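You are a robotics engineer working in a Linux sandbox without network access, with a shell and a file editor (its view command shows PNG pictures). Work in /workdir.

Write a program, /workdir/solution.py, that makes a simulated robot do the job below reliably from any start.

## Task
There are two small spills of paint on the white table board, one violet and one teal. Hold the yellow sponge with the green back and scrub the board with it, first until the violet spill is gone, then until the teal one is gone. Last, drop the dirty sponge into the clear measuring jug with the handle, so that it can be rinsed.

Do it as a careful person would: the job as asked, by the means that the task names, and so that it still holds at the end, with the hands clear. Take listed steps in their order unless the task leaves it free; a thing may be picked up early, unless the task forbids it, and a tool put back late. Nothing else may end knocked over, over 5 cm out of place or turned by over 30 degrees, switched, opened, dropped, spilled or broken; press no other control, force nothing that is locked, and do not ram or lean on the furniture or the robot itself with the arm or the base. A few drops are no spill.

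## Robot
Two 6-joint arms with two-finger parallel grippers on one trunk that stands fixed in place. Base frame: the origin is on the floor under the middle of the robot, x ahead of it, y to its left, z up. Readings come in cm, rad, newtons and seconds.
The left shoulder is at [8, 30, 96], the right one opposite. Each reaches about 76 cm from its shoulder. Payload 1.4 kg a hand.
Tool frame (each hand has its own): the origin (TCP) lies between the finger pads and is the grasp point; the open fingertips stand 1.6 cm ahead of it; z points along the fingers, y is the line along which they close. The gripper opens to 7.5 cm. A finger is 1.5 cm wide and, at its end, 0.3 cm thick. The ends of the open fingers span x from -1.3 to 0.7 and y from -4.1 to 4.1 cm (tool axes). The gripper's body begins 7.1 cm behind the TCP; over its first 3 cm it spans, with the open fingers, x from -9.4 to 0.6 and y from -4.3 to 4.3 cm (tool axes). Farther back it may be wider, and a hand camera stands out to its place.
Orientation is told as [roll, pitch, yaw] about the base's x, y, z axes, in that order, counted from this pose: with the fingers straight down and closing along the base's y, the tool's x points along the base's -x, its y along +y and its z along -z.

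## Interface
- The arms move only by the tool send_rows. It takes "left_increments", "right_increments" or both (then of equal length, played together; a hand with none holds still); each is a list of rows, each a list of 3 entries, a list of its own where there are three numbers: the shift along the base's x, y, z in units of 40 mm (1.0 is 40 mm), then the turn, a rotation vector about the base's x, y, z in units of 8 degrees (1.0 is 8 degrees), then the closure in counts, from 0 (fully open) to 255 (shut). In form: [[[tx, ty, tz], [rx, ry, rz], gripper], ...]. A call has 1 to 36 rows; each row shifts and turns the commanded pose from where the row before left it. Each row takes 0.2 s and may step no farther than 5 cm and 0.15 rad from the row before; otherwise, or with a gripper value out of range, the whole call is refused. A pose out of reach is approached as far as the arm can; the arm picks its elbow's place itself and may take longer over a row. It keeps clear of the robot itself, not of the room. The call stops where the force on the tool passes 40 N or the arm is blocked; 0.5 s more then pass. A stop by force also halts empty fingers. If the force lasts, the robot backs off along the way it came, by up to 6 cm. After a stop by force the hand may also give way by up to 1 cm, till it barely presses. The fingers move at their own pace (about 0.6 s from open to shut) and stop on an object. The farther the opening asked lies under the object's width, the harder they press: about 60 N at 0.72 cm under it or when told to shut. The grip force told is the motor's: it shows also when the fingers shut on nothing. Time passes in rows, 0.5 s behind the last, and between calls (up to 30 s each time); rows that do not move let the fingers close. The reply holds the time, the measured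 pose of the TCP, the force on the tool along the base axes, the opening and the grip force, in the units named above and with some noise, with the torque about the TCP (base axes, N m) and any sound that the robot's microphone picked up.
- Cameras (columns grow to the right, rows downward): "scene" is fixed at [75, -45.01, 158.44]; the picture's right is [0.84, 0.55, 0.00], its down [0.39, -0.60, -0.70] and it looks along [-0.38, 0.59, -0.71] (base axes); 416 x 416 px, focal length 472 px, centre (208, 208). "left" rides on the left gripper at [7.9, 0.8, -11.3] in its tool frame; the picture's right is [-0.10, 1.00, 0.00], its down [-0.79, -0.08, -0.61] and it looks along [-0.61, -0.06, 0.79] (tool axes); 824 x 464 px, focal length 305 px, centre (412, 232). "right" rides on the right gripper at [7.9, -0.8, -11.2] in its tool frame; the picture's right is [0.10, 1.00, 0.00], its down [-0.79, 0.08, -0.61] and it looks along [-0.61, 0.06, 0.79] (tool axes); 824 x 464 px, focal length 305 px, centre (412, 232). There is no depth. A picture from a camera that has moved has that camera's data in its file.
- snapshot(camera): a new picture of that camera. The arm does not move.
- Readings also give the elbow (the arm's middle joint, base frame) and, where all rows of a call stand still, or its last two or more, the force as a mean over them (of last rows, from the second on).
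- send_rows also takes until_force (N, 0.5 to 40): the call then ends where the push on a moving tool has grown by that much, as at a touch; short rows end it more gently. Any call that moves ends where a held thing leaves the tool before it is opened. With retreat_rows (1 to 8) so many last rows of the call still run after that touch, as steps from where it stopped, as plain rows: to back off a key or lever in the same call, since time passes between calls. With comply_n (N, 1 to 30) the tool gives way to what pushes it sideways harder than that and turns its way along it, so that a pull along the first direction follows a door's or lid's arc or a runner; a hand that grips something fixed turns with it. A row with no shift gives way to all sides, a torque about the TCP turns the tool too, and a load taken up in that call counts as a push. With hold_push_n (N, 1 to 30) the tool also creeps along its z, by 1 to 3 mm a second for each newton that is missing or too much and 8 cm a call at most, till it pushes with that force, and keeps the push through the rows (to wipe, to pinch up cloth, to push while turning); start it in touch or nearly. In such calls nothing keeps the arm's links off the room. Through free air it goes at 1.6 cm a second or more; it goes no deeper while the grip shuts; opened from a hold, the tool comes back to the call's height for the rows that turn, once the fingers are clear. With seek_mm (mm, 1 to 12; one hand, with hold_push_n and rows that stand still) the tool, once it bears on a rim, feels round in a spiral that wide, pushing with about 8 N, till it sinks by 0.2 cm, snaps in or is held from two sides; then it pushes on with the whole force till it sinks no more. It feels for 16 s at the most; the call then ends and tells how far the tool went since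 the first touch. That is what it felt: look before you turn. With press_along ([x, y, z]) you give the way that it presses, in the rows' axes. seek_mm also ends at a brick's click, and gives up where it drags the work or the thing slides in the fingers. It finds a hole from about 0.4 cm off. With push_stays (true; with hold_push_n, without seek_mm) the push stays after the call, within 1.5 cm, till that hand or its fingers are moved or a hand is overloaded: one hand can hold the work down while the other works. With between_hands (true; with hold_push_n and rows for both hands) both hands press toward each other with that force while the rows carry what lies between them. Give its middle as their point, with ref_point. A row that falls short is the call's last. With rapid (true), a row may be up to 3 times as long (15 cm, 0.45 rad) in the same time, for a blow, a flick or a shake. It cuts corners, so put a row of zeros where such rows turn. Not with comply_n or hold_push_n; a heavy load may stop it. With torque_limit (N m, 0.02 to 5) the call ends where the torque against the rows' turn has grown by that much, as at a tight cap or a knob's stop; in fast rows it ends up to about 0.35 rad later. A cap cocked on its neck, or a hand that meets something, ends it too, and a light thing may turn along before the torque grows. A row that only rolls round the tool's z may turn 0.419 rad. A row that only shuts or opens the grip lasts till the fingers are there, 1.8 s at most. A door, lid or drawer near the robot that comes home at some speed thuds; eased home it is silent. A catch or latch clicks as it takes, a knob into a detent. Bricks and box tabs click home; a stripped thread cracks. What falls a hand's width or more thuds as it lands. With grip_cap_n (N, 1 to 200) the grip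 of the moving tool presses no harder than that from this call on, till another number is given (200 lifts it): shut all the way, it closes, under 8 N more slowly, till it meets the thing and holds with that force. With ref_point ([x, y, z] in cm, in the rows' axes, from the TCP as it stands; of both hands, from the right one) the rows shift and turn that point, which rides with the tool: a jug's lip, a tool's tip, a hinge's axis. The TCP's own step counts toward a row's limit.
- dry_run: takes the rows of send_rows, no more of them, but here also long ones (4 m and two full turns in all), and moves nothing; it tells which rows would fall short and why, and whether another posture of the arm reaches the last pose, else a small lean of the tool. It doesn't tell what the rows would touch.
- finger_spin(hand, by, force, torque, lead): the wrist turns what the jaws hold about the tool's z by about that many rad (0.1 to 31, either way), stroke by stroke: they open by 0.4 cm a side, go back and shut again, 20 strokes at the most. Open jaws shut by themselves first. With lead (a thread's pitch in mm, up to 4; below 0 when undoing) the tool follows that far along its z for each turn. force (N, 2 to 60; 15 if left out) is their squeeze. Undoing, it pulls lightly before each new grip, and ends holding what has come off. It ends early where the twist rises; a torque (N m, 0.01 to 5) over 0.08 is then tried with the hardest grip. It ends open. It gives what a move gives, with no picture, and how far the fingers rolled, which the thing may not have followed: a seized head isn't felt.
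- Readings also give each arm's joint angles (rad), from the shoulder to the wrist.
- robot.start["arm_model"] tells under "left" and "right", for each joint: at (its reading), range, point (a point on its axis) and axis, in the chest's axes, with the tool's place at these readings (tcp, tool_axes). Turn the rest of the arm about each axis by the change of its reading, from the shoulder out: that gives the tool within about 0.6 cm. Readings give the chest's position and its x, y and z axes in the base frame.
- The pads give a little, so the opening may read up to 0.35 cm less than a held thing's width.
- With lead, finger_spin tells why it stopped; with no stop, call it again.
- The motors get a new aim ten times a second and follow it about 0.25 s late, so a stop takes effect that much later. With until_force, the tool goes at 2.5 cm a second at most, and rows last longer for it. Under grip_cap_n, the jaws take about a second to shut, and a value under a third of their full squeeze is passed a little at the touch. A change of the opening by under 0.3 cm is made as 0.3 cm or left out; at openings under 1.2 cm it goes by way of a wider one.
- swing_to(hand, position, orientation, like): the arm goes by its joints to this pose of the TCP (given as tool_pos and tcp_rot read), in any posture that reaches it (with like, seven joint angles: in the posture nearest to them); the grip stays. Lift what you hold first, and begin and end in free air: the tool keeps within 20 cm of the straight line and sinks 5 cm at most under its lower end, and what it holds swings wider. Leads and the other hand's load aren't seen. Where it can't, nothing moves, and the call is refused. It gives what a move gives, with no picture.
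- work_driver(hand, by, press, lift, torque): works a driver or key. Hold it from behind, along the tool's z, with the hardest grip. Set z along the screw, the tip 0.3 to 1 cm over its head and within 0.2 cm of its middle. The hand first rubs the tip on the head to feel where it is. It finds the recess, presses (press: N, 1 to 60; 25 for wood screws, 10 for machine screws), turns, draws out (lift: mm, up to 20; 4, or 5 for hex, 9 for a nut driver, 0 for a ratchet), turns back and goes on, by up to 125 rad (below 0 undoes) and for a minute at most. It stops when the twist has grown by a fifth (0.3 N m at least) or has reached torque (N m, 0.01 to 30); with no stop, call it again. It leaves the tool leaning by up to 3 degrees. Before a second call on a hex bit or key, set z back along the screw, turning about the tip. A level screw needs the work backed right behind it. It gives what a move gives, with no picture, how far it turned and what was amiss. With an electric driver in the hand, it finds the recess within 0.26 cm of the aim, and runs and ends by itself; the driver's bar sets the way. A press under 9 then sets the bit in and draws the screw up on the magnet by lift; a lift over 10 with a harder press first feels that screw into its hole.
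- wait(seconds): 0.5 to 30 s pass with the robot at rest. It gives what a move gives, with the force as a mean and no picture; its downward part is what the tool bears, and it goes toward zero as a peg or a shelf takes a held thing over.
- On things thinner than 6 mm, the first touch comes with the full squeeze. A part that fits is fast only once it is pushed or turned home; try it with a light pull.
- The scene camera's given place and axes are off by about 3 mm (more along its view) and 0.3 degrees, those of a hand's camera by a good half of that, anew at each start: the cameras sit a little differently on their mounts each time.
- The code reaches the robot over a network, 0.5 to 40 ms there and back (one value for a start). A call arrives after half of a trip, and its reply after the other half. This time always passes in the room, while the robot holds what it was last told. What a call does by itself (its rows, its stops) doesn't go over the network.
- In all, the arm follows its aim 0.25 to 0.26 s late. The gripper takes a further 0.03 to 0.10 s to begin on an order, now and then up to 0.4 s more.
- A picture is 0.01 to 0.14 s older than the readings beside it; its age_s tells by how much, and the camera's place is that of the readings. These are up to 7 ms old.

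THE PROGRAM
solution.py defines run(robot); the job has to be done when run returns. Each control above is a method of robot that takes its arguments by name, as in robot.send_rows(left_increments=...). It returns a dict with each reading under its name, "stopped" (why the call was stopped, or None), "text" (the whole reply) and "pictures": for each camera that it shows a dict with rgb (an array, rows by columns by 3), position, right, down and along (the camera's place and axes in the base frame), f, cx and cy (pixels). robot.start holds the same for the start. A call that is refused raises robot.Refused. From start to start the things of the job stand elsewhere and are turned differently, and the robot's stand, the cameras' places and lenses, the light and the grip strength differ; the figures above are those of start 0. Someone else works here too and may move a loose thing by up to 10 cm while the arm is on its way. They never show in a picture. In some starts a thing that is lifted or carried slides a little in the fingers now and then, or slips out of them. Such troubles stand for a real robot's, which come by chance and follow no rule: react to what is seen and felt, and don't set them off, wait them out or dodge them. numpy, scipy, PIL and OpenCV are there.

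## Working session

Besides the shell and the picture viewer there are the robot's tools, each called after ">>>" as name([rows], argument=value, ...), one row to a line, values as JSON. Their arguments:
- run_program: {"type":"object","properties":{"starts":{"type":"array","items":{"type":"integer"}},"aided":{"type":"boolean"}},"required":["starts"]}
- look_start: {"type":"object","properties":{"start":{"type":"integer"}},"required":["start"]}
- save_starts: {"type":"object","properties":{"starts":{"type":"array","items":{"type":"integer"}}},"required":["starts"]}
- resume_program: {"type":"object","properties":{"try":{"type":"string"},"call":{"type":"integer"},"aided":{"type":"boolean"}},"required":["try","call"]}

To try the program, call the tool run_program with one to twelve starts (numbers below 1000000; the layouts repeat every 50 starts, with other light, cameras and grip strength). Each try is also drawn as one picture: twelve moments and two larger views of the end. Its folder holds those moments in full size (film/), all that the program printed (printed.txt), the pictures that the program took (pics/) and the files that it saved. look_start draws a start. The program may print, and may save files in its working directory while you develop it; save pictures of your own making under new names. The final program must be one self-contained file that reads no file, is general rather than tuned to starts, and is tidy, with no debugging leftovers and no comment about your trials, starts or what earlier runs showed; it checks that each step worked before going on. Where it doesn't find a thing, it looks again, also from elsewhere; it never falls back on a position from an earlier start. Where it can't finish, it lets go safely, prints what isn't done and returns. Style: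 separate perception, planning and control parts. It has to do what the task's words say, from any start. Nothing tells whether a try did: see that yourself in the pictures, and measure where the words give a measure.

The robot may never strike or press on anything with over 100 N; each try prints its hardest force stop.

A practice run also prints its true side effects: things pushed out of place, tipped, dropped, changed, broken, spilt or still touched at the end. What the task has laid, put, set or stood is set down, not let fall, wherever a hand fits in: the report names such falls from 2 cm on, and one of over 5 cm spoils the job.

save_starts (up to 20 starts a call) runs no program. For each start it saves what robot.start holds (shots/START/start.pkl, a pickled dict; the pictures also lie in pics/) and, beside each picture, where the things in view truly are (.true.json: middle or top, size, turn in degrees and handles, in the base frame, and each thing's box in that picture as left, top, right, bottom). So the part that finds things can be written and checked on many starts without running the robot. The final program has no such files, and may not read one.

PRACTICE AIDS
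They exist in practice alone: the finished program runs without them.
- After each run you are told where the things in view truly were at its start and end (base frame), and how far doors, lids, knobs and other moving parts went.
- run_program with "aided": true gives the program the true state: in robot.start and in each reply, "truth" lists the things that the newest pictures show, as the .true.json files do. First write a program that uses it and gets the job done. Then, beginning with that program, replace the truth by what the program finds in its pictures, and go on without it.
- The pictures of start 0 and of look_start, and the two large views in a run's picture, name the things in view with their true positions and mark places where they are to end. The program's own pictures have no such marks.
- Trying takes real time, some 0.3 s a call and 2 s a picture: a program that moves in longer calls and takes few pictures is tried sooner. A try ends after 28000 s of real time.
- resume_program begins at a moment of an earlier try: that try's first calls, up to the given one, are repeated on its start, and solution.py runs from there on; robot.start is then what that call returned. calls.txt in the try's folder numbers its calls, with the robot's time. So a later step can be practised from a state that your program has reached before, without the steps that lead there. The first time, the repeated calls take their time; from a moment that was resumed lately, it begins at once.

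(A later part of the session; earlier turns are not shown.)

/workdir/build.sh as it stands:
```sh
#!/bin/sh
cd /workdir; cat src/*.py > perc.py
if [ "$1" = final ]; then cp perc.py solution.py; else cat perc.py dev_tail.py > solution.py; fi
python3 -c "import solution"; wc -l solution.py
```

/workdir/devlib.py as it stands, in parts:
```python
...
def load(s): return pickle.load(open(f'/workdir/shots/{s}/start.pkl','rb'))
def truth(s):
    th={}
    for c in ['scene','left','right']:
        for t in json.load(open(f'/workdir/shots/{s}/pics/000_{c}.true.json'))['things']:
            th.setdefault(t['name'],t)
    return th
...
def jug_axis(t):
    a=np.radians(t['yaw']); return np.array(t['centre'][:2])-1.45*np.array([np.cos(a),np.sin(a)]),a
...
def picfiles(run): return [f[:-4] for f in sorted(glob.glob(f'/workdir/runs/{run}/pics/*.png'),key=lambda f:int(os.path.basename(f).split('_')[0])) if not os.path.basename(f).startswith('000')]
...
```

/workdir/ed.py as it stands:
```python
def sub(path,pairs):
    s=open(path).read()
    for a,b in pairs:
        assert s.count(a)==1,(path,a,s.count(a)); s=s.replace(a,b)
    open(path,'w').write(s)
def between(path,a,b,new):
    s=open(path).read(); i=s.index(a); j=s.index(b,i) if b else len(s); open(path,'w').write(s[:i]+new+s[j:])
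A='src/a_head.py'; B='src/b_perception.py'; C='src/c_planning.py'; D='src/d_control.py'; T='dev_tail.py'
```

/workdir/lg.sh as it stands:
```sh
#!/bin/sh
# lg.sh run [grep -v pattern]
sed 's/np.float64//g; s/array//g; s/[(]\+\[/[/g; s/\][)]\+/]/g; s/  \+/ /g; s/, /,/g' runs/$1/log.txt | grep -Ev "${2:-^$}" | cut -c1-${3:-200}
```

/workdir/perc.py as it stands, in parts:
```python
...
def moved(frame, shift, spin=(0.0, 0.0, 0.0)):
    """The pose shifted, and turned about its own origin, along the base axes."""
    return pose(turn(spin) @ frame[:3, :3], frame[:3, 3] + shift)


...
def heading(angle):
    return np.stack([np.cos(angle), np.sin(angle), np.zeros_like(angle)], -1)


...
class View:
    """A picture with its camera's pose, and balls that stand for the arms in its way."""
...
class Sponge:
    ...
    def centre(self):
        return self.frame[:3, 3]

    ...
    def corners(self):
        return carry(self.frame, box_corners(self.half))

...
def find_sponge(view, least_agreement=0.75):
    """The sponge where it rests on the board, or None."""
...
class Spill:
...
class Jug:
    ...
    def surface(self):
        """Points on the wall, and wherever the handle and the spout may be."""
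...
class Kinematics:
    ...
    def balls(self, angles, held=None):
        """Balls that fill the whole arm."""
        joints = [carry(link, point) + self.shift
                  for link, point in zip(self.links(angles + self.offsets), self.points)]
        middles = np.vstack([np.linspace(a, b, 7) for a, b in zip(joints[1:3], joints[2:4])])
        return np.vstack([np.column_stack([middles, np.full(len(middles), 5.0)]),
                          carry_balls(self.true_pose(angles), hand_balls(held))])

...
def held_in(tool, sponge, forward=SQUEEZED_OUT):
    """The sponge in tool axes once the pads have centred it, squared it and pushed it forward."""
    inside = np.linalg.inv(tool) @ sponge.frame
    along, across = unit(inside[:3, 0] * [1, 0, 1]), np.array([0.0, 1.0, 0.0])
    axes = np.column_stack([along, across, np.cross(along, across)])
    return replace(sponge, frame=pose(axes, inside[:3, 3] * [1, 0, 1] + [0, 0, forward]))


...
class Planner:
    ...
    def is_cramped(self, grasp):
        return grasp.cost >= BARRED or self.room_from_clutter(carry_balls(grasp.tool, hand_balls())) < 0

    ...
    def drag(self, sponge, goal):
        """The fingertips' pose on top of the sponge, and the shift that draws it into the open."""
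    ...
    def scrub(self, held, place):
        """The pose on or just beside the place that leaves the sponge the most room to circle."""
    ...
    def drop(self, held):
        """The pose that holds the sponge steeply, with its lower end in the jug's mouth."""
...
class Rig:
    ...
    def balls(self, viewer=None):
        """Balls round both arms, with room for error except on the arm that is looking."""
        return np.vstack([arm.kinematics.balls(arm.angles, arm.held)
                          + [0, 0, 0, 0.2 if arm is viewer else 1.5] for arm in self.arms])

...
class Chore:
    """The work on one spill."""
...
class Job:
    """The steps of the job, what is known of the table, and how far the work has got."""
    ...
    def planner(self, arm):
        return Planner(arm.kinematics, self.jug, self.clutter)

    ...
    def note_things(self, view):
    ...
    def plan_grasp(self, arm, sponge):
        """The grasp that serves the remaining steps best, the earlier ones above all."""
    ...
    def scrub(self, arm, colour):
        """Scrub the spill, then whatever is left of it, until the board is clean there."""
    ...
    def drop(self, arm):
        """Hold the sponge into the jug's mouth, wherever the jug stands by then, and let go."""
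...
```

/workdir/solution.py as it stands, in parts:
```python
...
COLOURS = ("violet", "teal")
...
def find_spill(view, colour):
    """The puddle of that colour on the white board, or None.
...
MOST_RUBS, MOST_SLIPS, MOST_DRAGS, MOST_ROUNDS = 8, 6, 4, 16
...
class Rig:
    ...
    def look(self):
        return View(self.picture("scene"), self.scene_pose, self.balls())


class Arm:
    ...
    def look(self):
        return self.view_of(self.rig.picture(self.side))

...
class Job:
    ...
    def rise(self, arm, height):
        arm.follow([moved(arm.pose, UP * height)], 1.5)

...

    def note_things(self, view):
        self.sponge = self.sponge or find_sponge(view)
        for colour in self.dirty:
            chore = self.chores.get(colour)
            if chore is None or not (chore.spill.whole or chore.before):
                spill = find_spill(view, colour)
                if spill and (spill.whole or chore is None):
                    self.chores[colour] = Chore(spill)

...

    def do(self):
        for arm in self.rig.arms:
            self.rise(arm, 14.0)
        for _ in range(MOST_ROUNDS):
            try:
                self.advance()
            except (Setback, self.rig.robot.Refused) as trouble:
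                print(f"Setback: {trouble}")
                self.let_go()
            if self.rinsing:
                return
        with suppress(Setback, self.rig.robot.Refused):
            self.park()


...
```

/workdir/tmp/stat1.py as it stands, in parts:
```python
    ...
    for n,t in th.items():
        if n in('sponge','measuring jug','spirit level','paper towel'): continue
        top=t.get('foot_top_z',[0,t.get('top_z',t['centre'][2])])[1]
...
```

View /workdir/tmp/ma.png

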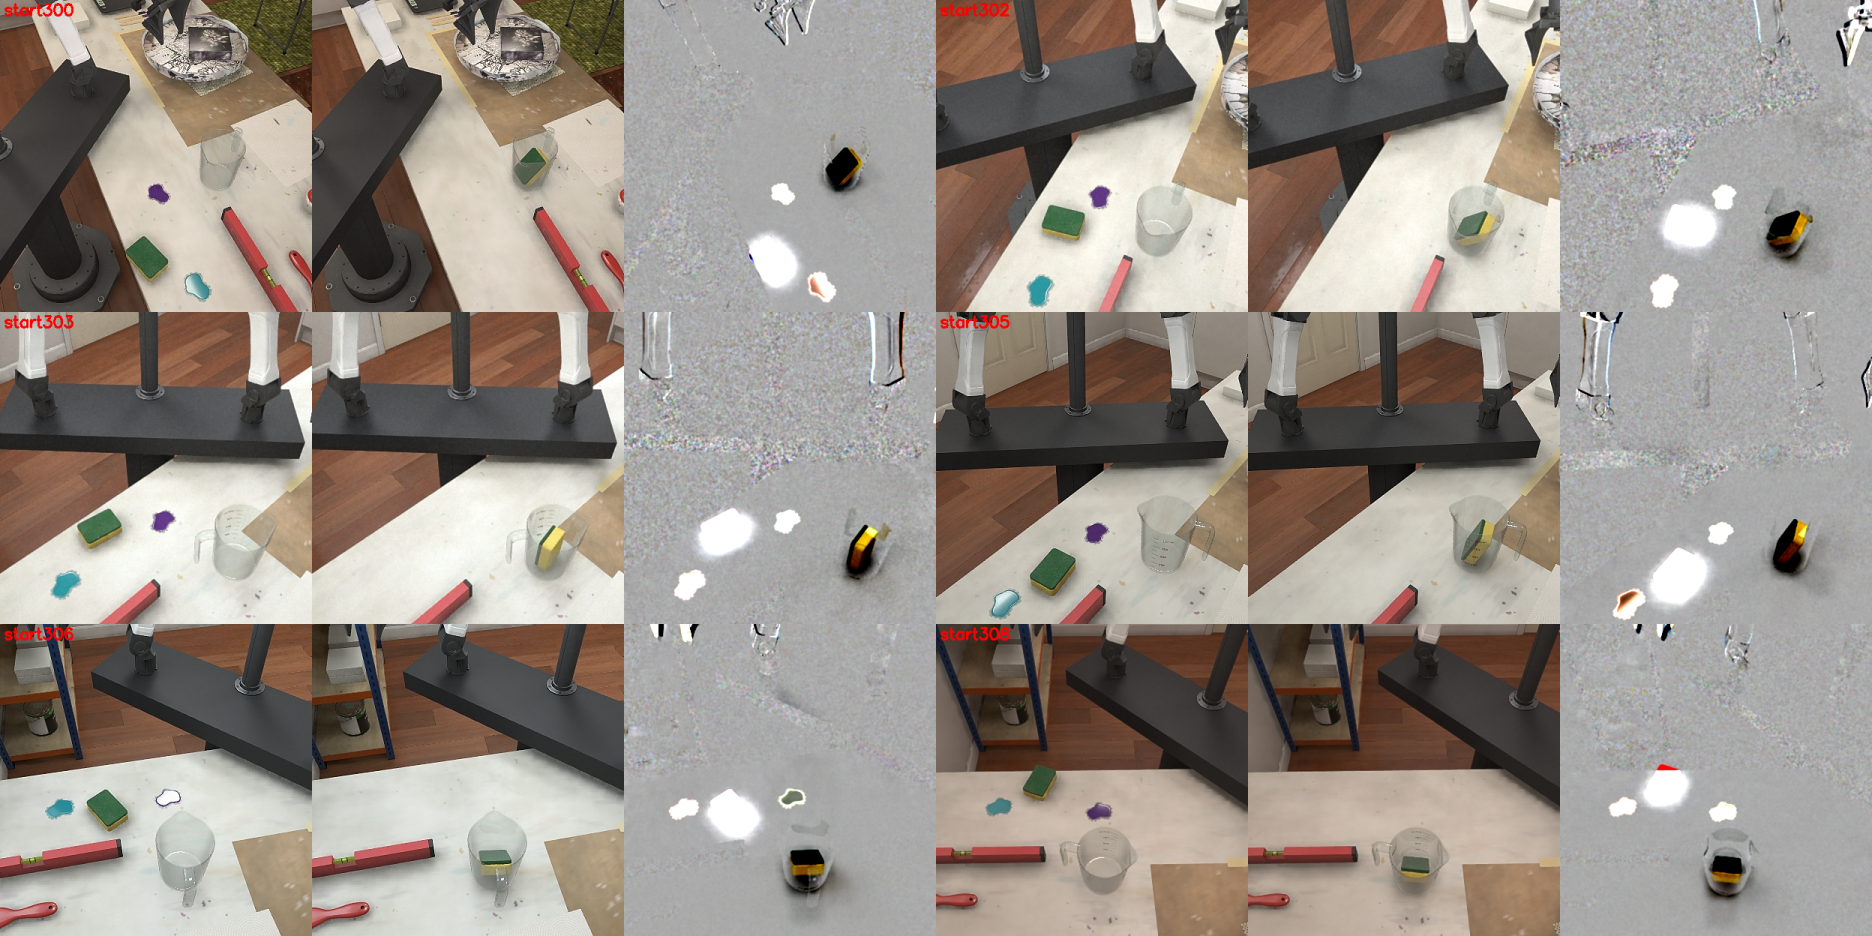

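View /workdir/tmp/m.png

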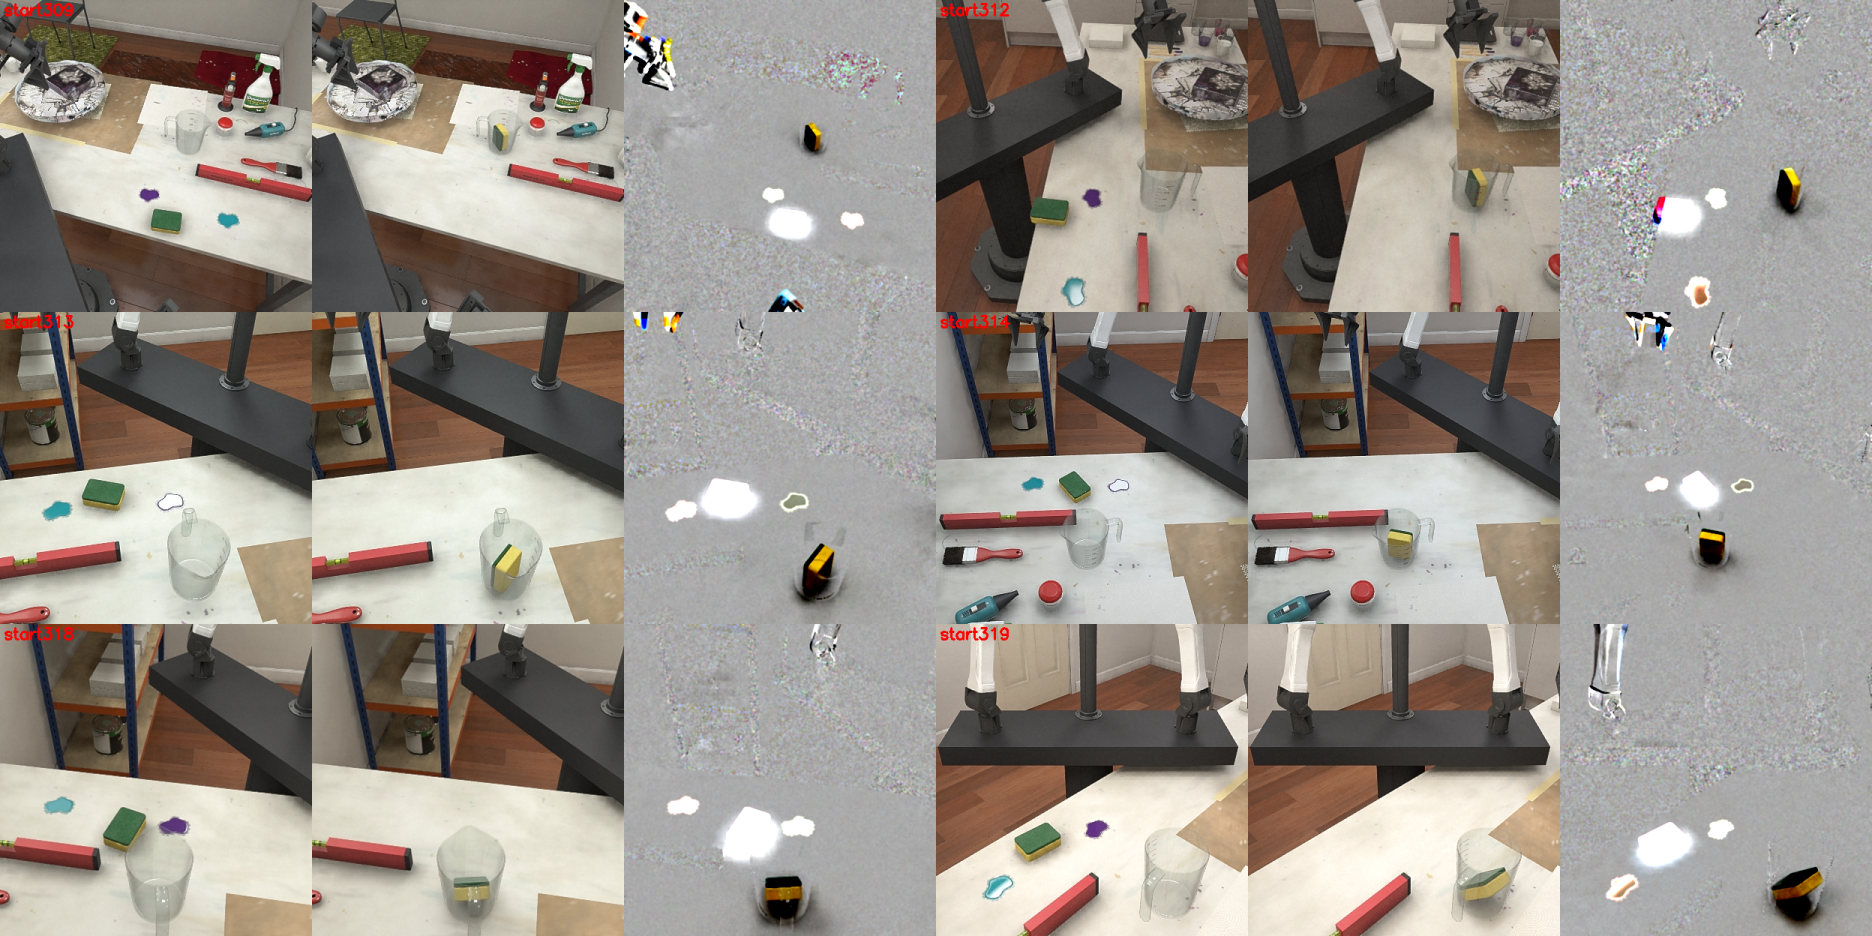

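```bash
cd /workdir && python3 - <<'E'
from devlib import *
rows=[]
for run in ['014_start306','014_start313','014_start302']:
    f=picfiles(run); ims=[cv2.imread(p+'.png') for p in f[-3:]]
    ims=[cv2.resize(i,None,fx=464/i.shape[0],fy=464/i.shape[0]) for i in ims]
    rows.append(np.hstack(ims))
cv2.imwrite('tmp/m.png',cv2.resize(np.vstack(rows),None,fx=.9,fy=.9,interpolation=cv2.INTER_AREA))
E
for r in 300 308; do ./lg.sh 014_start$r '^ *[0-9.]+ +[0-9]+ (jug|calib|injug|release|survey)' 150 | sed 's/est-true \[nan nan nan\]//' | head -24; done
```

```text
 34.9 25 choose right 0.3 [ 44.84 -10.73 78.4 ] [-25. 24. -0.] shift None clutter 17.2
 54.4 45 closed in err in tool [-0.18 0.11 -0.03] seen-plan [-0.07 0.03 -0.02] seen-true [nan nan nan]
 54.4 46 STOP stopped in row 3 (right hand): the held thing left the tool; the commanded pose is now the
 59.5 49 hold 3.23 9.9 held [0.14 0. 1.3 ] seen [0.18 0.44 1.79] pitch 23 ag 0.86 20_right  tcp [ 44.47 -10.78 85.63] [-25. 21. 
 62.2 51 hold 3.23 9.5 held [0.14 0. 1.3 ] seen [0.11 0.36 1.8 ] pitch 22 ag 0.87 21_right  tcp [ 44.58 -10.33 88.06] [26. 23. 1
 65.0 55 hold 3.23 10.3 held [0.14 0. 1.3 ] seen [0.1 0.26 1.74] pitch 21 ag 0.88 24_right  tcp [39.78 8.76 86.66] [49. 25. 0.]
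 73.1 66 STOP stopped in row 1 (right hand): the held thing left the tool; the commanded pose is now the
 74.9 66 SETBACK in touch_down the right arm stopped in row 1 (right hand): the held thing left the tool; the commanded pose is now the measured one
 76.9 68 hold 3.23 10.3 held [0.14 0. 1.3 ] seen [0.14 0.23 1.84] pitch 23 ag 0.87 27_right  tcp [40.01 8.88 85.1 ] [49. 24. -0.
 76.9 69 hold 3.23 10.3 held [0.14 0. 1.3 ] seen [0.12 0.29 1.8 ] pitch 22 ag 0.87 28_right  tcp [40.01 8.88 85.1 ] [49. 24. -0.
 91.1 86 down [ 0.39 0.6 -0.7 ] F [-3.0,-3.8,7.7] [49. 24. 0.]
 91.1 86 spiral [4.5 3.75 3.75 4.5 4.5 4.5 4.5 4.5 4.5 4.5 4.5 4.5 ] 0.1
132.0 95 hold 3.31 10.0 held [0.14 0. 1.3 ] seen [0.24 0.24 1.86] pitch 27 ag 0.87 31_right  tcp [ 44.38 -10.55 87.9 ] [27. 24. 
132.0 97 remains violet [] insight 1.00 ['21_right','22_scene','31_right','32_scene']
135.5 100 hold 3.31 9.3 held [0.14 0. 1.3 ] seen [0.2 0.22 1.81] pitch 26 ag 0.87 34_right  tcp [44.9 2.84 87.73] [15. 23. -0.]
138.3 104 hold 3.31 9.4 held [0.14 0. 1.3 ] seen [0.17 0.2 1.74] pitch 25 ag 0.87 37_right  tcp [ 57.95 -12.14 86. ] [19. 24. -1
152.0 121 down [ 0.78 0.26 -0.61] F [0.8,0.4,3.8] [19. 24. -0.]
152.0 121 spiral [4.5 4.5 4.5 4.5 4.5 4.5 4.5 4.5 4.5 4.5 4.5 4.5] 0.0
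193.1 130 hold 3.31 9.1 held [0.14 0. 1.3 ] seen [0.2 0.22 1.87] pitch 27 ag 0.87 40_right  tcp [44.97 2.78 88.06] [15. 24. -0.]
193.1 132 remains teal [] insight 1.00 ['34_right','35_scene','40_right','41_scene']
197.4 134 hold 3.31 9.8 held [0.14 0. 1.3 ] seen [0.34 0.17 2.01] pitch 30 ag 0.86 43_right  tcp [ 50.7 17.04 105.72] [-104. 89.
200.4 138 hold 3.31 9.3 held [0.14 0. 1.3 ] seen [0.36 0.19 1.96] pitch 30 ag 0.86 46_right  tcp [53.23 20.14 98.44] [40. 90. 7.
 35.0 26 choose right 1.8 [ 49.11 -19.39 78.4 ] [23. 30. 0.] shift None clutter 6.1
 45.7 38 closed in err in tool [-0.07 0.05 0.08] seen-plan [-0.12 -0. -0.06] seen-true [nan nan nan]
 45.7 39 STOP stopped in row 3 (right hand): the held thing left the tool; the commanded pose is now the
 48.9 41 STOP stopped in row 3 (right hand): the held thing left the tool; the commanded pose is now the
 52.4 43 hold 3.22 9.2 held [0.33 0. 1.37] seen [ 0.7 -0.07 2.13] pitch 37 ag 0.87 20_right  tcp [ 48.69 -19.66 88.69] [22. 27. 
 55.0 46 hold 3.22 9.3 held [0.33 0. 1.37] seen [ 0.65 -0.05 2.14] pitch 35 ag 0.88 21_right  tcp [ 49.16 -20.42 88.31] [38. 31.
 57.7 50 hold 3.22 9.2 held [0.33 0. 1.37] seen [ 0.54 -0.02 1.96] pitch 32 ag 0.89 24_right  tcp [43.07 -2.05 86.26] [38. 31. 0
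 67.6 63 down [ 0.52 0.43 -0.61] F [-2.4,-1.1,7.5] [37. 31. -0.]
 67.6 63 spiral [4.5 4.5 4.5 4.5 4.5 4.5 4.5 4.5 4.5 4.5 4.5 4.5] 0.0
102.8 69 STOP stopped in row 6 (right hand): the held thing left the tool; the commanded pose is now the
104.8 69 SETBACK in rub the right arm stopped in row 6 (right hand): the held thing left the tool; the commanded pose is now the measured one
106.8 71 hold 3.22 9.1 held [0.33 0. 1.37] seen [ 0.68 -0.07 2.14] pitch 36 ag 0.88 27_right  tcp [42.69 -1.69 90.03] [37. 28. 1
108.2 73 hold 3.22 9.5 held [0.33 0. 1.37] seen [ 0.71 -0.08 2.17] pitch 37 ag 0.88 28_right  tcp [43.68 -1.15 87.65] [37. 32. 0
117.3 85 down [ 0.65 0.29 -0.76] F [-4.0,-2.3,7.4] [37. 31. -0.]
117.3 85 spiral [4.5 4.5 4.5 4.5 4.5 4.5 4.5 4.5 4.5 4.5 4.5 4.5] 0.0
117.3 86 STOP stopped in row 4 (right hand): the held thing left the tool; the commanded pose is now the
119.1 86 SETBACK in rub the right arm stopped in row 4 (right hand): the held thing left the tool; the commanded pose is now the measured one
121.0 88 hold 3.26 9.3 held [0.33 0. 1.37] seen [ 0.71 -0.07 2.13] pitch 37 ag 0.88 31_right  tcp [44.12 -0.78 85.08] [37. 31. -
121.0 89 hold 3.26 9.3 held [0.33 0. 1.37] seen [ 0.63 -0.05 2.02] pitch 35 ag 0.89 32_right  tcp [44.12 -0.78 85.08] [37. 31. -
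132.1 103 down [ 0.58 0.5 -0.75] F [-3.2,-1.0,7.9] [37. 31. -0.]
132.1 103 spiral [4.5 4.5 4.5 4.5 4.5 4.5 4.5 4.5 4.5 4.5 4.5 4.5] 0.0
171.8 111 hold 3.26 9.0 held [0.33 0. 1.37] seen [ 0.62 -0.03 2.05] pitch 35 ag 0.88 35_right  tcp [ 49.34 -20.46 88.32] [38. 31
171.8 113 remains violet [] insight 1.00 ['21_right','22_scene','35_right','36_scene']
175.2 116 hold 3.26 9.2 held [0.33 0. 1.37] seen [ 0.62 -0.02 2.08] pitch 35 ag 0.89 38_right  tcp [48.48 -7.28 87.99] [ 3. 30. 
```

View /workdir/tmp/m.png

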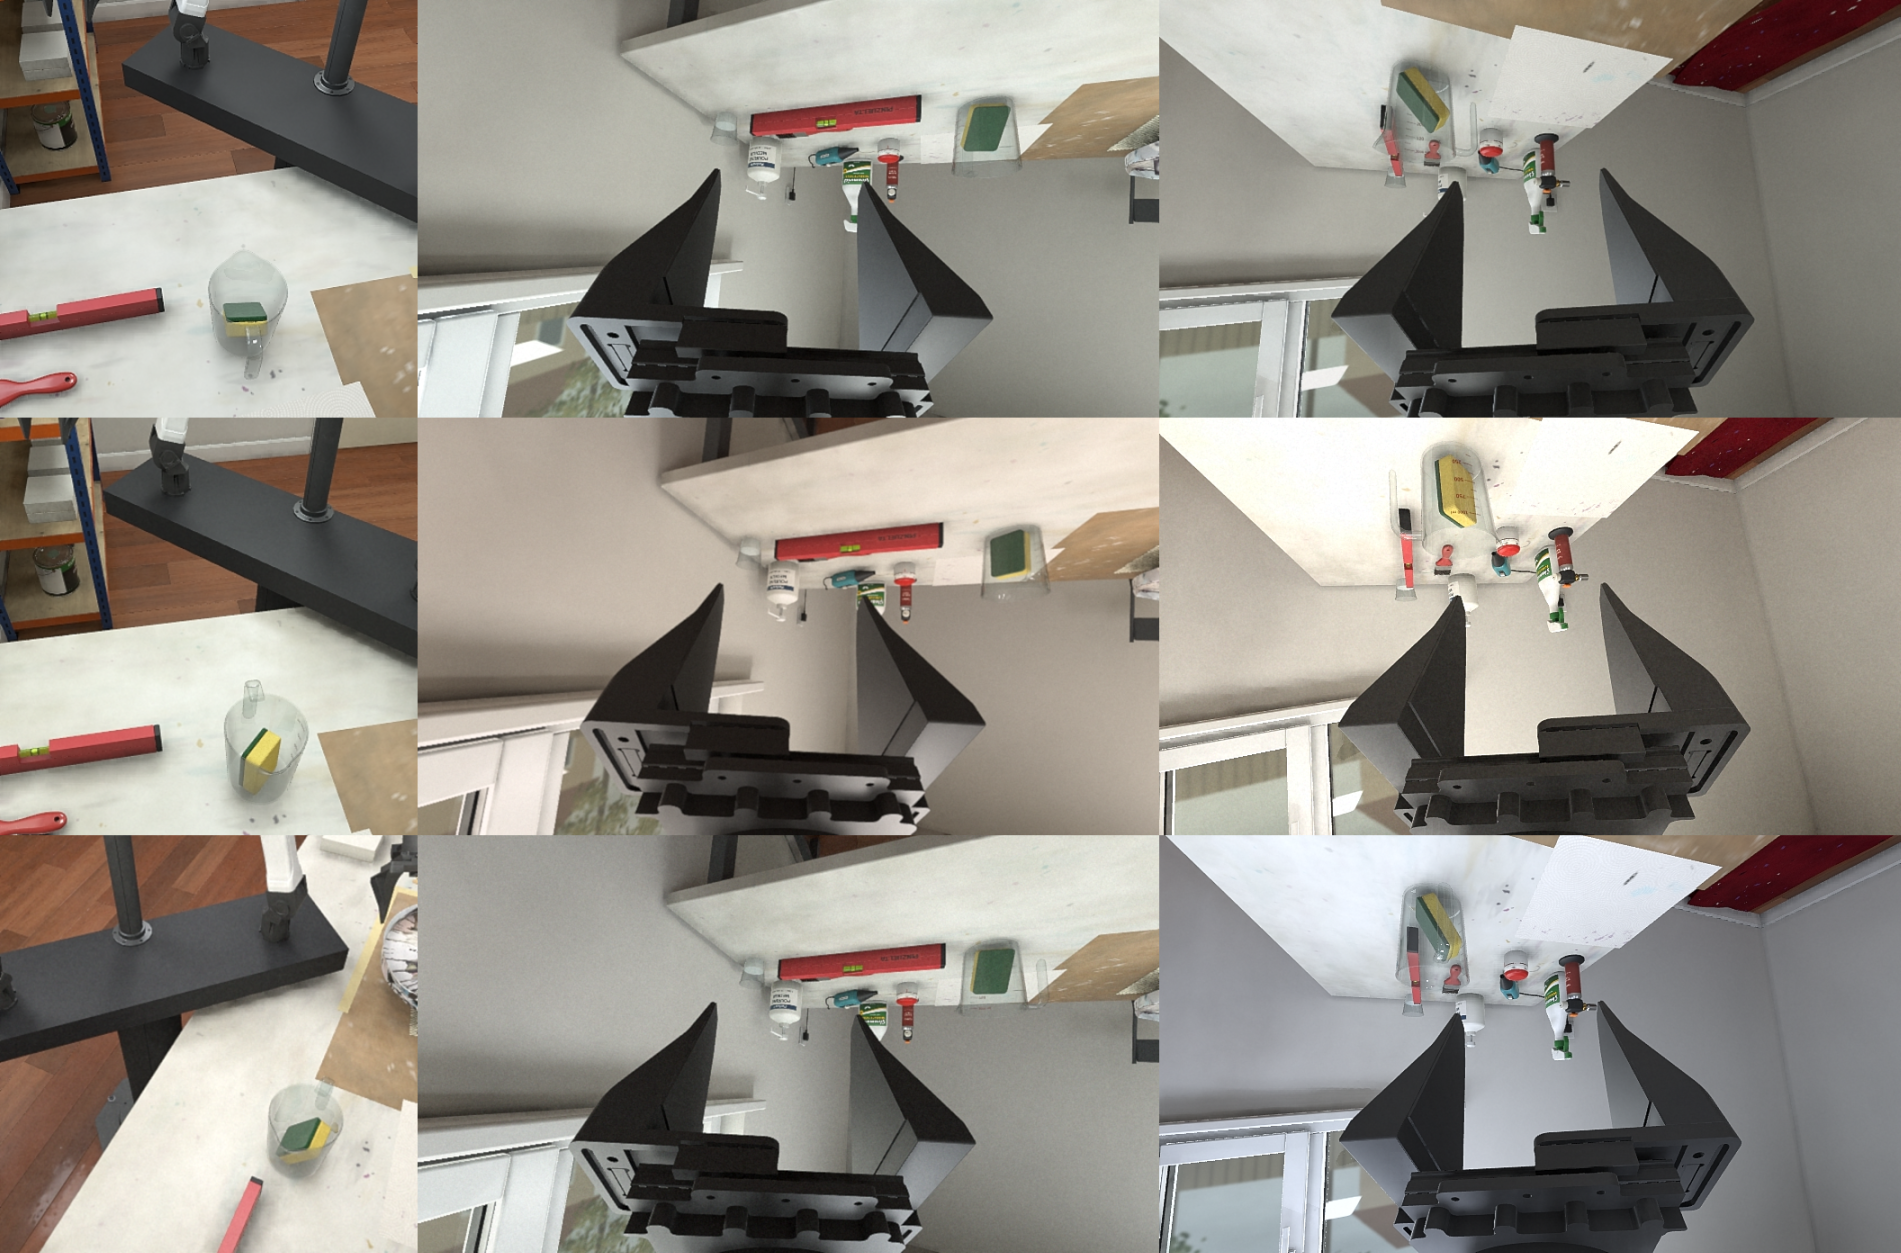

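```bash
cd /workdir && for r in 300 302 303 305 306 308 309 312 313 314 318 319; do echo -n "$r "; grep -m1 survey runs/014_start$r/log.txt | cut -c1-75; done; grep -c STOP runs/014_start*/log.txt; grep -h SETBACK runs/014_start*/log.txt | cut -c1-90; cat runs/014_start300/calls.txt | head -12; ls runs/014_start300/pics | head
```

```text
300   9.8   7 survey rinsing False sponge (array([ 44.84, -10.73,  77.6 ]), arr
302   9.9   7 survey rinsing False sponge (array([41.92, -5.18, 77.6 ]), array(
303  10.4   7 survey rinsing False sponge (array([40.75, -9.4 , 77.6 ]), array(
305  10.3   7 survey rinsing False sponge (array([52.3 , -9.07, 77.6 ]), array(
306  10.2   7 survey rinsing False sponge (array([ 49.53, -11.92,  77.6 ]), arr
308  10.2   7 survey rinsing False sponge (array([ 49.11, -19.38,  77.6 ]), arr
309  10.1   7 survey rinsing False sponge (array([ 47.36, -10.26,  77.6 ]), arr
312  10.2   7 survey rinsing False sponge (array([36.94, -3.32, 77.6 ]), array(
313   9.9   7 survey rinsing False sponge (array([45.68, -8.87, 77.6 ]), array(
314   9.8   7 survey rinsing False sponge (array([46.93, -2.64, 77.6 ]), array(
318  10.2   7 survey rinsing False sponge (array([54.71,  2.03, 77.6 ]), array(
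319   9.8   7 survey rinsing False sponge (array([ 46.57, -11.95,  77.6 ]), arr
runs/014_start300/log.txt:2
runs/014_start302/log.txt:0
runs/014_start303/log.txt:1
runs/014_start305/log.txt:0
runs/014_start306/log.txt:1
runs/014_start308/log.txt:4
runs/014_start309/log.txt:1
runs/014_start312/log.txt:0
runs/014_start313/log.txt:1
runs/014_start314/log.txt:1
runs/014_start318/log.txt:0
runs/014_start319/log.txt:1
 74.9  66 SETBACK in touch_down the right arm stopped in row 1 (right hand): the held thin
104.8  69 SETBACK in rub the right arm stopped in row 6 (right hand): the held thing left 
119.1  86 SETBACK in rub the right arm stopped in row 4 (right hand): the held thing left 
228.1 132 SETBACK in drop this hold does not reach the jug
1 2.5 s send_rows
2 5.1 s send_rows
3 7.5 s send_rows
4 9.8 s send_rows
5 9.9 s snapshot
6 9.9 s snapshot
7 10.0 s snapshot
8 15.3 s send_rows
9 15.4 s snapshot
10 17.9 s send_rows
11 18.0 s snapshot
12 20.5 s send_rows
000_left.json
000_left.png
000_right.json
000_right.png
000_scene.json
000_scene.png
006_scene.json
006_scene.png
007_right.json
007_right.png
```

```bash
cd /workdir && cat t_plan.py; cat devlib.py; nproc
```

```text
import perc as P, time, types
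from devlib import *
np.set_printoptions(precision=1,suppress=True,linewidth=150)
def ypt(T): return np.degrees(P.Rotation.from_matrix(T[:3,:3]@np.diag([-1.,1,-1])).as_euler('xyz')[::-1]*[1,-1,1]).round(0)
for s in range(20):
    d=load(s); J=P.Job(types.SimpleNamespace(start=d)); p=d['pictures']['scene']; v=P.View(p,J.rig.scene_pose,J.rig.balls())
    J.note_things(v); j,a=jug_axis(truth(s)['measuring jug']); t=time.time(); f=P.find_jug([v]); t1=time.time()-t
    J.jug=P.Jug(j,a+np.radians([-8,0,8]))
    if J.sponge is None: J.sponge=P.find_sponge(v,0)
    J.chores.setdefault("teal",P.Chore(P.Spill(np.array([60,-18.]),3.7,True)))
    t=time.time(); c,arm,plan=J.best_grasp(J.sponge); t2=time.time()-t; pl=J.planner(arm); held=P.held_in(plan.tool,plan.sponge)
    sc=[pl.scrub(held,J.chores[c].spill.centre) for c in P.COLOURS]; dr=pl.drop(held)
    print(s,arm.side,'%.1f'%c,ypt(plan.tool),len(pl.calibration_poses(J.sponge)),[('%.1f'%x.cost,float(x.radii.min())) for x in sc],'drop %.1f'%dr.cost,ypt(dr.tool)[:2],'z %.1f'%(dr.tool[2,3]-P.RIM_Z),'t %.1f %.1f'%(t1,t2))
import json,pickle,numpy as np,cv2
def load(s): return pickle.load(open(f'/workdir/shots/{s}/start.pkl','rb'))
def truth(s):
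    th={}
    for c in ['scene','left','right']:
        for t in json.load(open(f'/workdir/shots/{s}/pics/000_{c}.true.json'))['things']:
            th.setdefault(t['name'],t)
    return th
def proj(p,P):
    d=np.asarray(P,float)-p['position']
    z=d@p['along']
    return np.stack([p['cx']+p['f']*(d@p['right'])/z,p['cy']+p['f']*(d@p['down'])/z],-1)
def back(p,uv,z):
    uv=np.asarray(uv,float)
    r=p['along']+((uv[...,0:1]-p['cx'])*p['right']+(uv[...,1:2]-p['cy'])*p['down'])/p['f']
    return p['position']+r*((z-p['position'][2])/r[...,2:3])
def jug_axis(t):
    a=np.radians(t['yaw']); return np.array(t['centre'][:2])-1.45*np.array([np.cos(a),np.sin(a)]),a
def ortho(p,z=76.0,x0=20,x1=90,y0=-45,y1=45,res=0.2):
    X,Y=np.meshgrid(np.arange(x1,x0,-res),np.arange(y1,y0,-res),indexing='ij')
    uv=proj(p,np.stack([X,Y,np.full_like(X,z)],-1)).astype(np.float32)
    return cv2.remap(p['rgb'],uv[...,0]-.5,uv[...,1]-.5,cv2.INTER_LINEAR),X,Y
def loadpic(path):
    p=json.load(open(path+'.json'))
    p={k:(np.array(v) if isinstance(v,list) else v) for k,v in p.items()}
    p['rgb']=cv2.imread(path+'.png')[:,:,::-1].copy()
    return p
import glob,os
def picfiles(run): return [f[:-4] for f in sorted(glob.glob(f'/workdir/runs/{run}/pics/*.png'),key=lambda f:int(os.path.basename(f).split('_')[0])) if not os.path.basename(f).startswith('000')]
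def pic(run,n): return loadpic(picfiles(run)[int(str(n).split('_')[0])])
2
```

```bash
cd /workdir && cat > t_mv.py <<'E'
import perc as P, time, types, sys
from devlib import *
np.set_printoptions(precision=1,suppress=True,linewidth=170)
what=sys.argv[1]; bad=0; n=0
for s in range(0,20):
    d=load(s); J=P.Job(types.SimpleNamespace(start=d)); p=d['pictures']['scene']; v=P.View(p,J.rig.scene_pose,J.rig.balls())
    J.note_things(v); j,a=jug_axis(truth(s)['measuring jug'])
    if J.sponge is None: J.sponge=P.find_sponge(v,0)
    J.chores.setdefault("teal",P.Chore(P.Spill(np.array([60,-18.]),3.7,True)))
    sp0=J.sponge
    lv=truth(s).get('spirit level'); c=np.array(lv['centre'][:2]); u=P.heading(np.radians(lv['yaw']))[:2]; w=np.array([-u[1],u[0]])
    J.clutter=np.array([c+u*t+w*k for t in np.arange(-20,20.1,.5) for k in (-1.6,1.6)])
    for ang in np.radians(np.arange(0,360,45)+(s*17)%45):
        sh=10*P.heading(ang)
        J.jug=P.Jug(j+(sh[:2] if what=='jug' else 0),a+np.radians([-8,0,8]))
        J.sponge=sp0 if what=='jug' else P.replace(sp0,frame=P.moved(sp0.frame,sh))
        if P.cdist(J.jug.surface[:,:2],J.clutter).min()<0.3 or P.cdist(J.sponge.corners[:,:2],J.clutter).min()<0.3: continue
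        if np.linalg.norm(J.sponge.corners[:,:2]-J.jug.axis,axis=1).min()<5.5: continue
        n+=1
        plans={arm:J.plan_grasp(arm,J.sponge) for arm in J.rig.arms}; arm=min(plans,key=lambda k:plans[k].cost); plan=plans[arm]; pl=J.planner(arm)
        held=P.held_in(plan.tool,plan.sponge)
        sc=[pl.scrub(held,J.chores[c].spill.centre) for c in P.COLOURS]; dr=[J.planner(k).drop(held).cost for k in J.rig.arms]
        cr=pl.is_cramped(plan)
        if cr or max(x.cost for x in sc)>=P.BARRED or min(dr)>=P.BARRED:
            bad+=1
            print(s,'%3.0f'%np.degrees(ang),arm.side,'grasp %.0f'%plan.cost,'cramped' if cr else '', 'sp',J.sponge.centre[:2],'jug',J.jug.axis,'d(jug,violet) %.1f'%np.linalg.norm(J.jug.axis-J.chores['violet'].spill.centre),'scrub',['%.0f'%x.cost for x in sc],'drop',np.array(dr), ('drag %.0f'%min(J.planner(k).drag(J.sponge,np.mean([x.centre for x in J.spills],0)).cost for k in J.rig.arms)) if cr else '',flush=True)
print(what,bad,'of',n)
E
(timeout 560 python3 t_mv.py jug > tmp/mv_jug.txt 2>&1 &); timeout 560 python3 t_mv.py sponge > tmp/mv_sp.txt 2>&1; sleep 5; cat tmp/mv_jug.txt tmp/mv_sp.txt
```

```text
4 203 right grasp 500  sp [47.2 -8.3] jug [38.7 10.3] d(jug,violet) 11.4 scrub ['1000', '0'] drop [-0.3 -0.2] 
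4 248 right grasp 506  sp [47.2 -8.3] jug [44.1  4.9] d(jug,violet) 9.6 scrub ['1000', '0'] drop [2.1 1.8] 
7 209 right grasp 502  sp [ 49.9 -15.8] jug [47.6  9. ] d(jug,violet) 4.6 scrub ['1000', '0'] drop [0.9 1. ] 
Traceback (most recent call last):
  File "/workdir/t_mv.py", line 11, in <module>
    lv=truth(s).get('spirit level'); c=np.array(lv['centre'][:2]); u=P.heading(np.radians(lv['yaw']))[:2]; w=np.array([-u[1],u[0]])
                                                ~~^^^^^^^^^^
TypeError: 'NoneType' object is not subscriptable
1  62 right grasp 10 cramped sp [56.3 -4.2] jug [57.  10.7] d(jug,violet) 21.3 scrub ['0', '0'] drop [0.1 0.1] drag 0
4  23 right grasp 14 cramped sp [56.4 -4.4] jug [47.9 14.2] d(jug,violet) 18.9 scrub ['1', '0'] drop [1.3 1.1] drag 6
5  40 right grasp 14 cramped sp [59.6 -2.2] jug [49.1 17.2] d(jug,violet) 17.8 scrub ['0', '0'] drop [1.6 1.7] drag 4
5 355 right grasp 11 cramped sp [61.9 -9.4] jug [49.1 17.2] d(jug,violet) 17.8 scrub ['0', '0'] drop [0.8 1. ] drag 0
6  12 right grasp 14 cramped sp [59.6 -9.3] jug [52.2 12.2] d(jug,violet) 20.2 scrub ['0', '0'] drop [1.7 1.7] drag 4
6  57 right grasp 13 cramped sp [55.3 -3. ] jug [52.2 12.2] d(jug,violet) 20.2 scrub ['0', '0'] drop [0.1 0.2] drag 6
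Traceback (most recent call last):
  File "/workdir/t_mv.py", line 11, in <module>
    lv=truth(s).get('spirit level'); c=np.array(lv['centre'][:2]); u=P.heading(np.radians(lv['yaw']))[:2]; w=np.array([-u[1],u[0]])
                                                ~~^^^^^^^^^^
TypeError: 'NoneType' object is not subscriptable
```

```bash
cd /workdir && python3 - <<'E'
from ed import *
sub('t_mv.py',[("lv=truth(s).get('spirit level'); c=np.array(lv['centre'][:2]); u=P.heading(np.radians(lv['yaw']))[:2]","c=np.array(truth(s)['paint tray']['centre'][:2])+[43.9,-77.8]; u=P.heading(np.radians(-45))[:2]"),
("'d(jug,violet) %.1f'%np.linalg.norm(J.jug.axis-J.chores['violet'].spill.centre)","'jug-violet',J.jug.axis-J.chores['violet'].spill.centre,'handle %.0f'%np.degrees(a)")])
E
(timeout 570 python3 t_mv.py jug > tmp/mv_jug.txt 2>&1 &); timeout 570 python3 t_mv.py sponge > tmp/mv_sp.txt 2>&1; sleep 5; cat tmp/mv_jug.txt tmp/mv_sp.txt
```

```text
4 203 right grasp 500  sp [47.2 -8.3] jug [38.7 10.3] jug-violet [ 2.3 11.1] handle -118 scrub ['1000', '0'] drop [-0.3 -0.2] 
4 248 right grasp 506  sp [47.2 -8.3] jug [44.1  4.9] jug-violet [7.7 5.8] handle -118 scrub ['1000', '0'] drop [2.1 1.8] 
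7 209 right grasp 502  sp [ 49.9 -15.8] jug [47.6  9. ] jug-violet [3.5 3. ] handle 38 scrub ['1000', '0'] drop [0.9 1. ] 
Traceback (most recent call last):
  File "/workdir/t_mv.py", line 11, in <module>
    c=np.array(truth(s)['paint tray']['centre'][:2])+[43.9,-77.8]; u=P.heading(np.radians(-45))[:2]; w=np.array([-u[1],u[0]])
               ~~~~~~~~^^^^^^^^^^^^^^
KeyError: 'paint tray'
1  62 right grasp 10 cramped sp [56.3 -4.2] jug [57.  10.7] jug-violet [15.3 14.8] handle -44 scrub ['0', '0'] drop [0.1 0.1] drag 0
4  23 right grasp 14 cramped sp [56.4 -4.4] jug [47.9 14.2] jug-violet [11.5 15. ] handle -118 scrub ['1', '0'] drop [1.3 1.1] drag 6
5  40 right grasp 14 cramped sp [59.6 -2.2] jug [49.1 17.2] jug-violet [ 9.5 15. ] handle 67 scrub ['0', '0'] drop [1.6 1.7] drag 4
5 355 right grasp 10 cramped sp [61.9 -9.4] jug [49.1 17.2] jug-violet [ 9.5 15. ] handle 67 scrub ['0', '0'] drop [0.8 1. ] drag 0
6  12 right grasp 14 cramped sp [59.6 -9.3] jug [52.2 12.2] jug-violet [14.8 13.7] handle 38 scrub ['0', '0'] drop [1.7 1.7] drag 4
6  57 right grasp 13 cramped sp [55.3 -3. ] jug [52.2 12.2] jug-violet [14.8 13.7] handle 38 scrub ['0', '0'] drop [0.1 0.2] drag 6
Traceback (most recent call last):
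  File "/workdir/t_mv.py", line 11, in <module>
    c=np.array(truth(s)['paint tray']['centre'][:2])+[43.9,-77.8]; u=P.heading(np.radians(-45))[:2]; w=np.array([-u[1],u[0]])
               ~~~~~~~~^^^^^^^^^^^^^^
KeyError: 'paint tray'
```

```bash
cd /workdir && python3 - <<'E'
from ed import *
sub('t_mv.py',[("c=np.array(truth(s)['paint tray']['centre'][:2])+[43.9,-77.8];","c=next((np.array(truth(s)[k]['centre'][:2])+o for k,o in (('spirit level',(0,0)),('paint tray',(43.9,-77.8)),('paper towel',(1.6,-50))) if k in truth(s)),np.array([75.,-10]));"),("range(0,20)","range(8,20)")])
E
(timeout 570 python3 t_mv.py jug > tmp/mv_jug.txt 2>&1 &); timeout 570 python3 t_mv.py sponge > tmp/mv_sp.txt 2>&1; sleep 15; cat tmp/mv_jug.txt tmp/mv_sp.txt
```

```text
11 232 right grasp 503  sp [ 49. -12.] jug [50.3  7.5] jug-violet [4.1 5.2] handle 44 scrub ['1000', '0'] drop [1.8 1.7] 
16 227 right grasp 502  sp [51.9 -2.5] jug [41.7 11.2] jug-violet [3.9 5.2] handle -45 scrub ['1000', '0'] drop [0.1 0.4] 
16 272 right grasp 2982 cramped sp [51.9 -2.5] jug [48.8  8.5] jug-violet [11.1  2.5] handle -45 scrub ['9', '0'] drop [1.6 1.7] drag 2
jug 3 of 85
14  58 right grasp 17 cramped sp [52.4  5.4] jug [62.1 15.3] jug-violet [25.9  9. ] handle 149 scrub ['0', '0'] drop [1.6 2.1] drag 1
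16   2 right grasp 9046 cramped sp [61.9 -2.2] jug [48.5 18.5] jug-violet [10.7 12.5] handle -45 scrub ['2', '0'] drop [-0.7 -0.5] drag 7
16  47 left grasp 5224 cramped sp [58.7  4.8] jug [48.5 18.5] jug-violet [10.7 12.5] handle -45 scrub ['0', '1000'] drop [0.8 1.1] drag 10
16  92 right grasp 4070 cramped sp [51.6  7.5] jug [48.5 18.5] jug-violet [10.7 12.5] handle -45 scrub ['0', '0'] drop [1.6 1.8] drag 2
18  36 right grasp 4773 cramped sp [62.3  7.3] jug [58.  18.8] jug-violet [14.1 12.6] handle 57 scrub ['0', '0'] drop [1.7 1.6] drag 7
sponge 5 of 93
```

```bash
cd /workdir && python3 - <<'E'
from ed import *
sub(D,[('''    def note_things(self, view):
''','''    def glance(self):
        """Note the spills before anything moves. A better view replaces these notes later."""
        scene = self.rig.look()
        for colour in COLOURS:
            spill = find_spill(scene, colour)
            if spill and spill.whole:
                self.chores[colour] = Chore(replace(spill, whole=False))

    def note_things(self, view):
'''),
('''    def do(self):
        for arm in self.rig.arms:
            self.rise(arm, 14.0)
        for _ in range(MOST_ROUNDS):
''','''    def do(self):
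        self.glance()
        for arm in self.rig.arms:
            with suppress(Setback):
                self.rise(arm, 14.0)
        for _ in range(MOST_ROUNDS):
''')])
E
./build.sh; (echo "_KINDS=['fall_low','fall_teal','slide','sponge','jug','sponge']; _SKIP=False"; cat faults.py) >> solution.py; python3 -c "import solution"
```

```text
1521 solution.py
```

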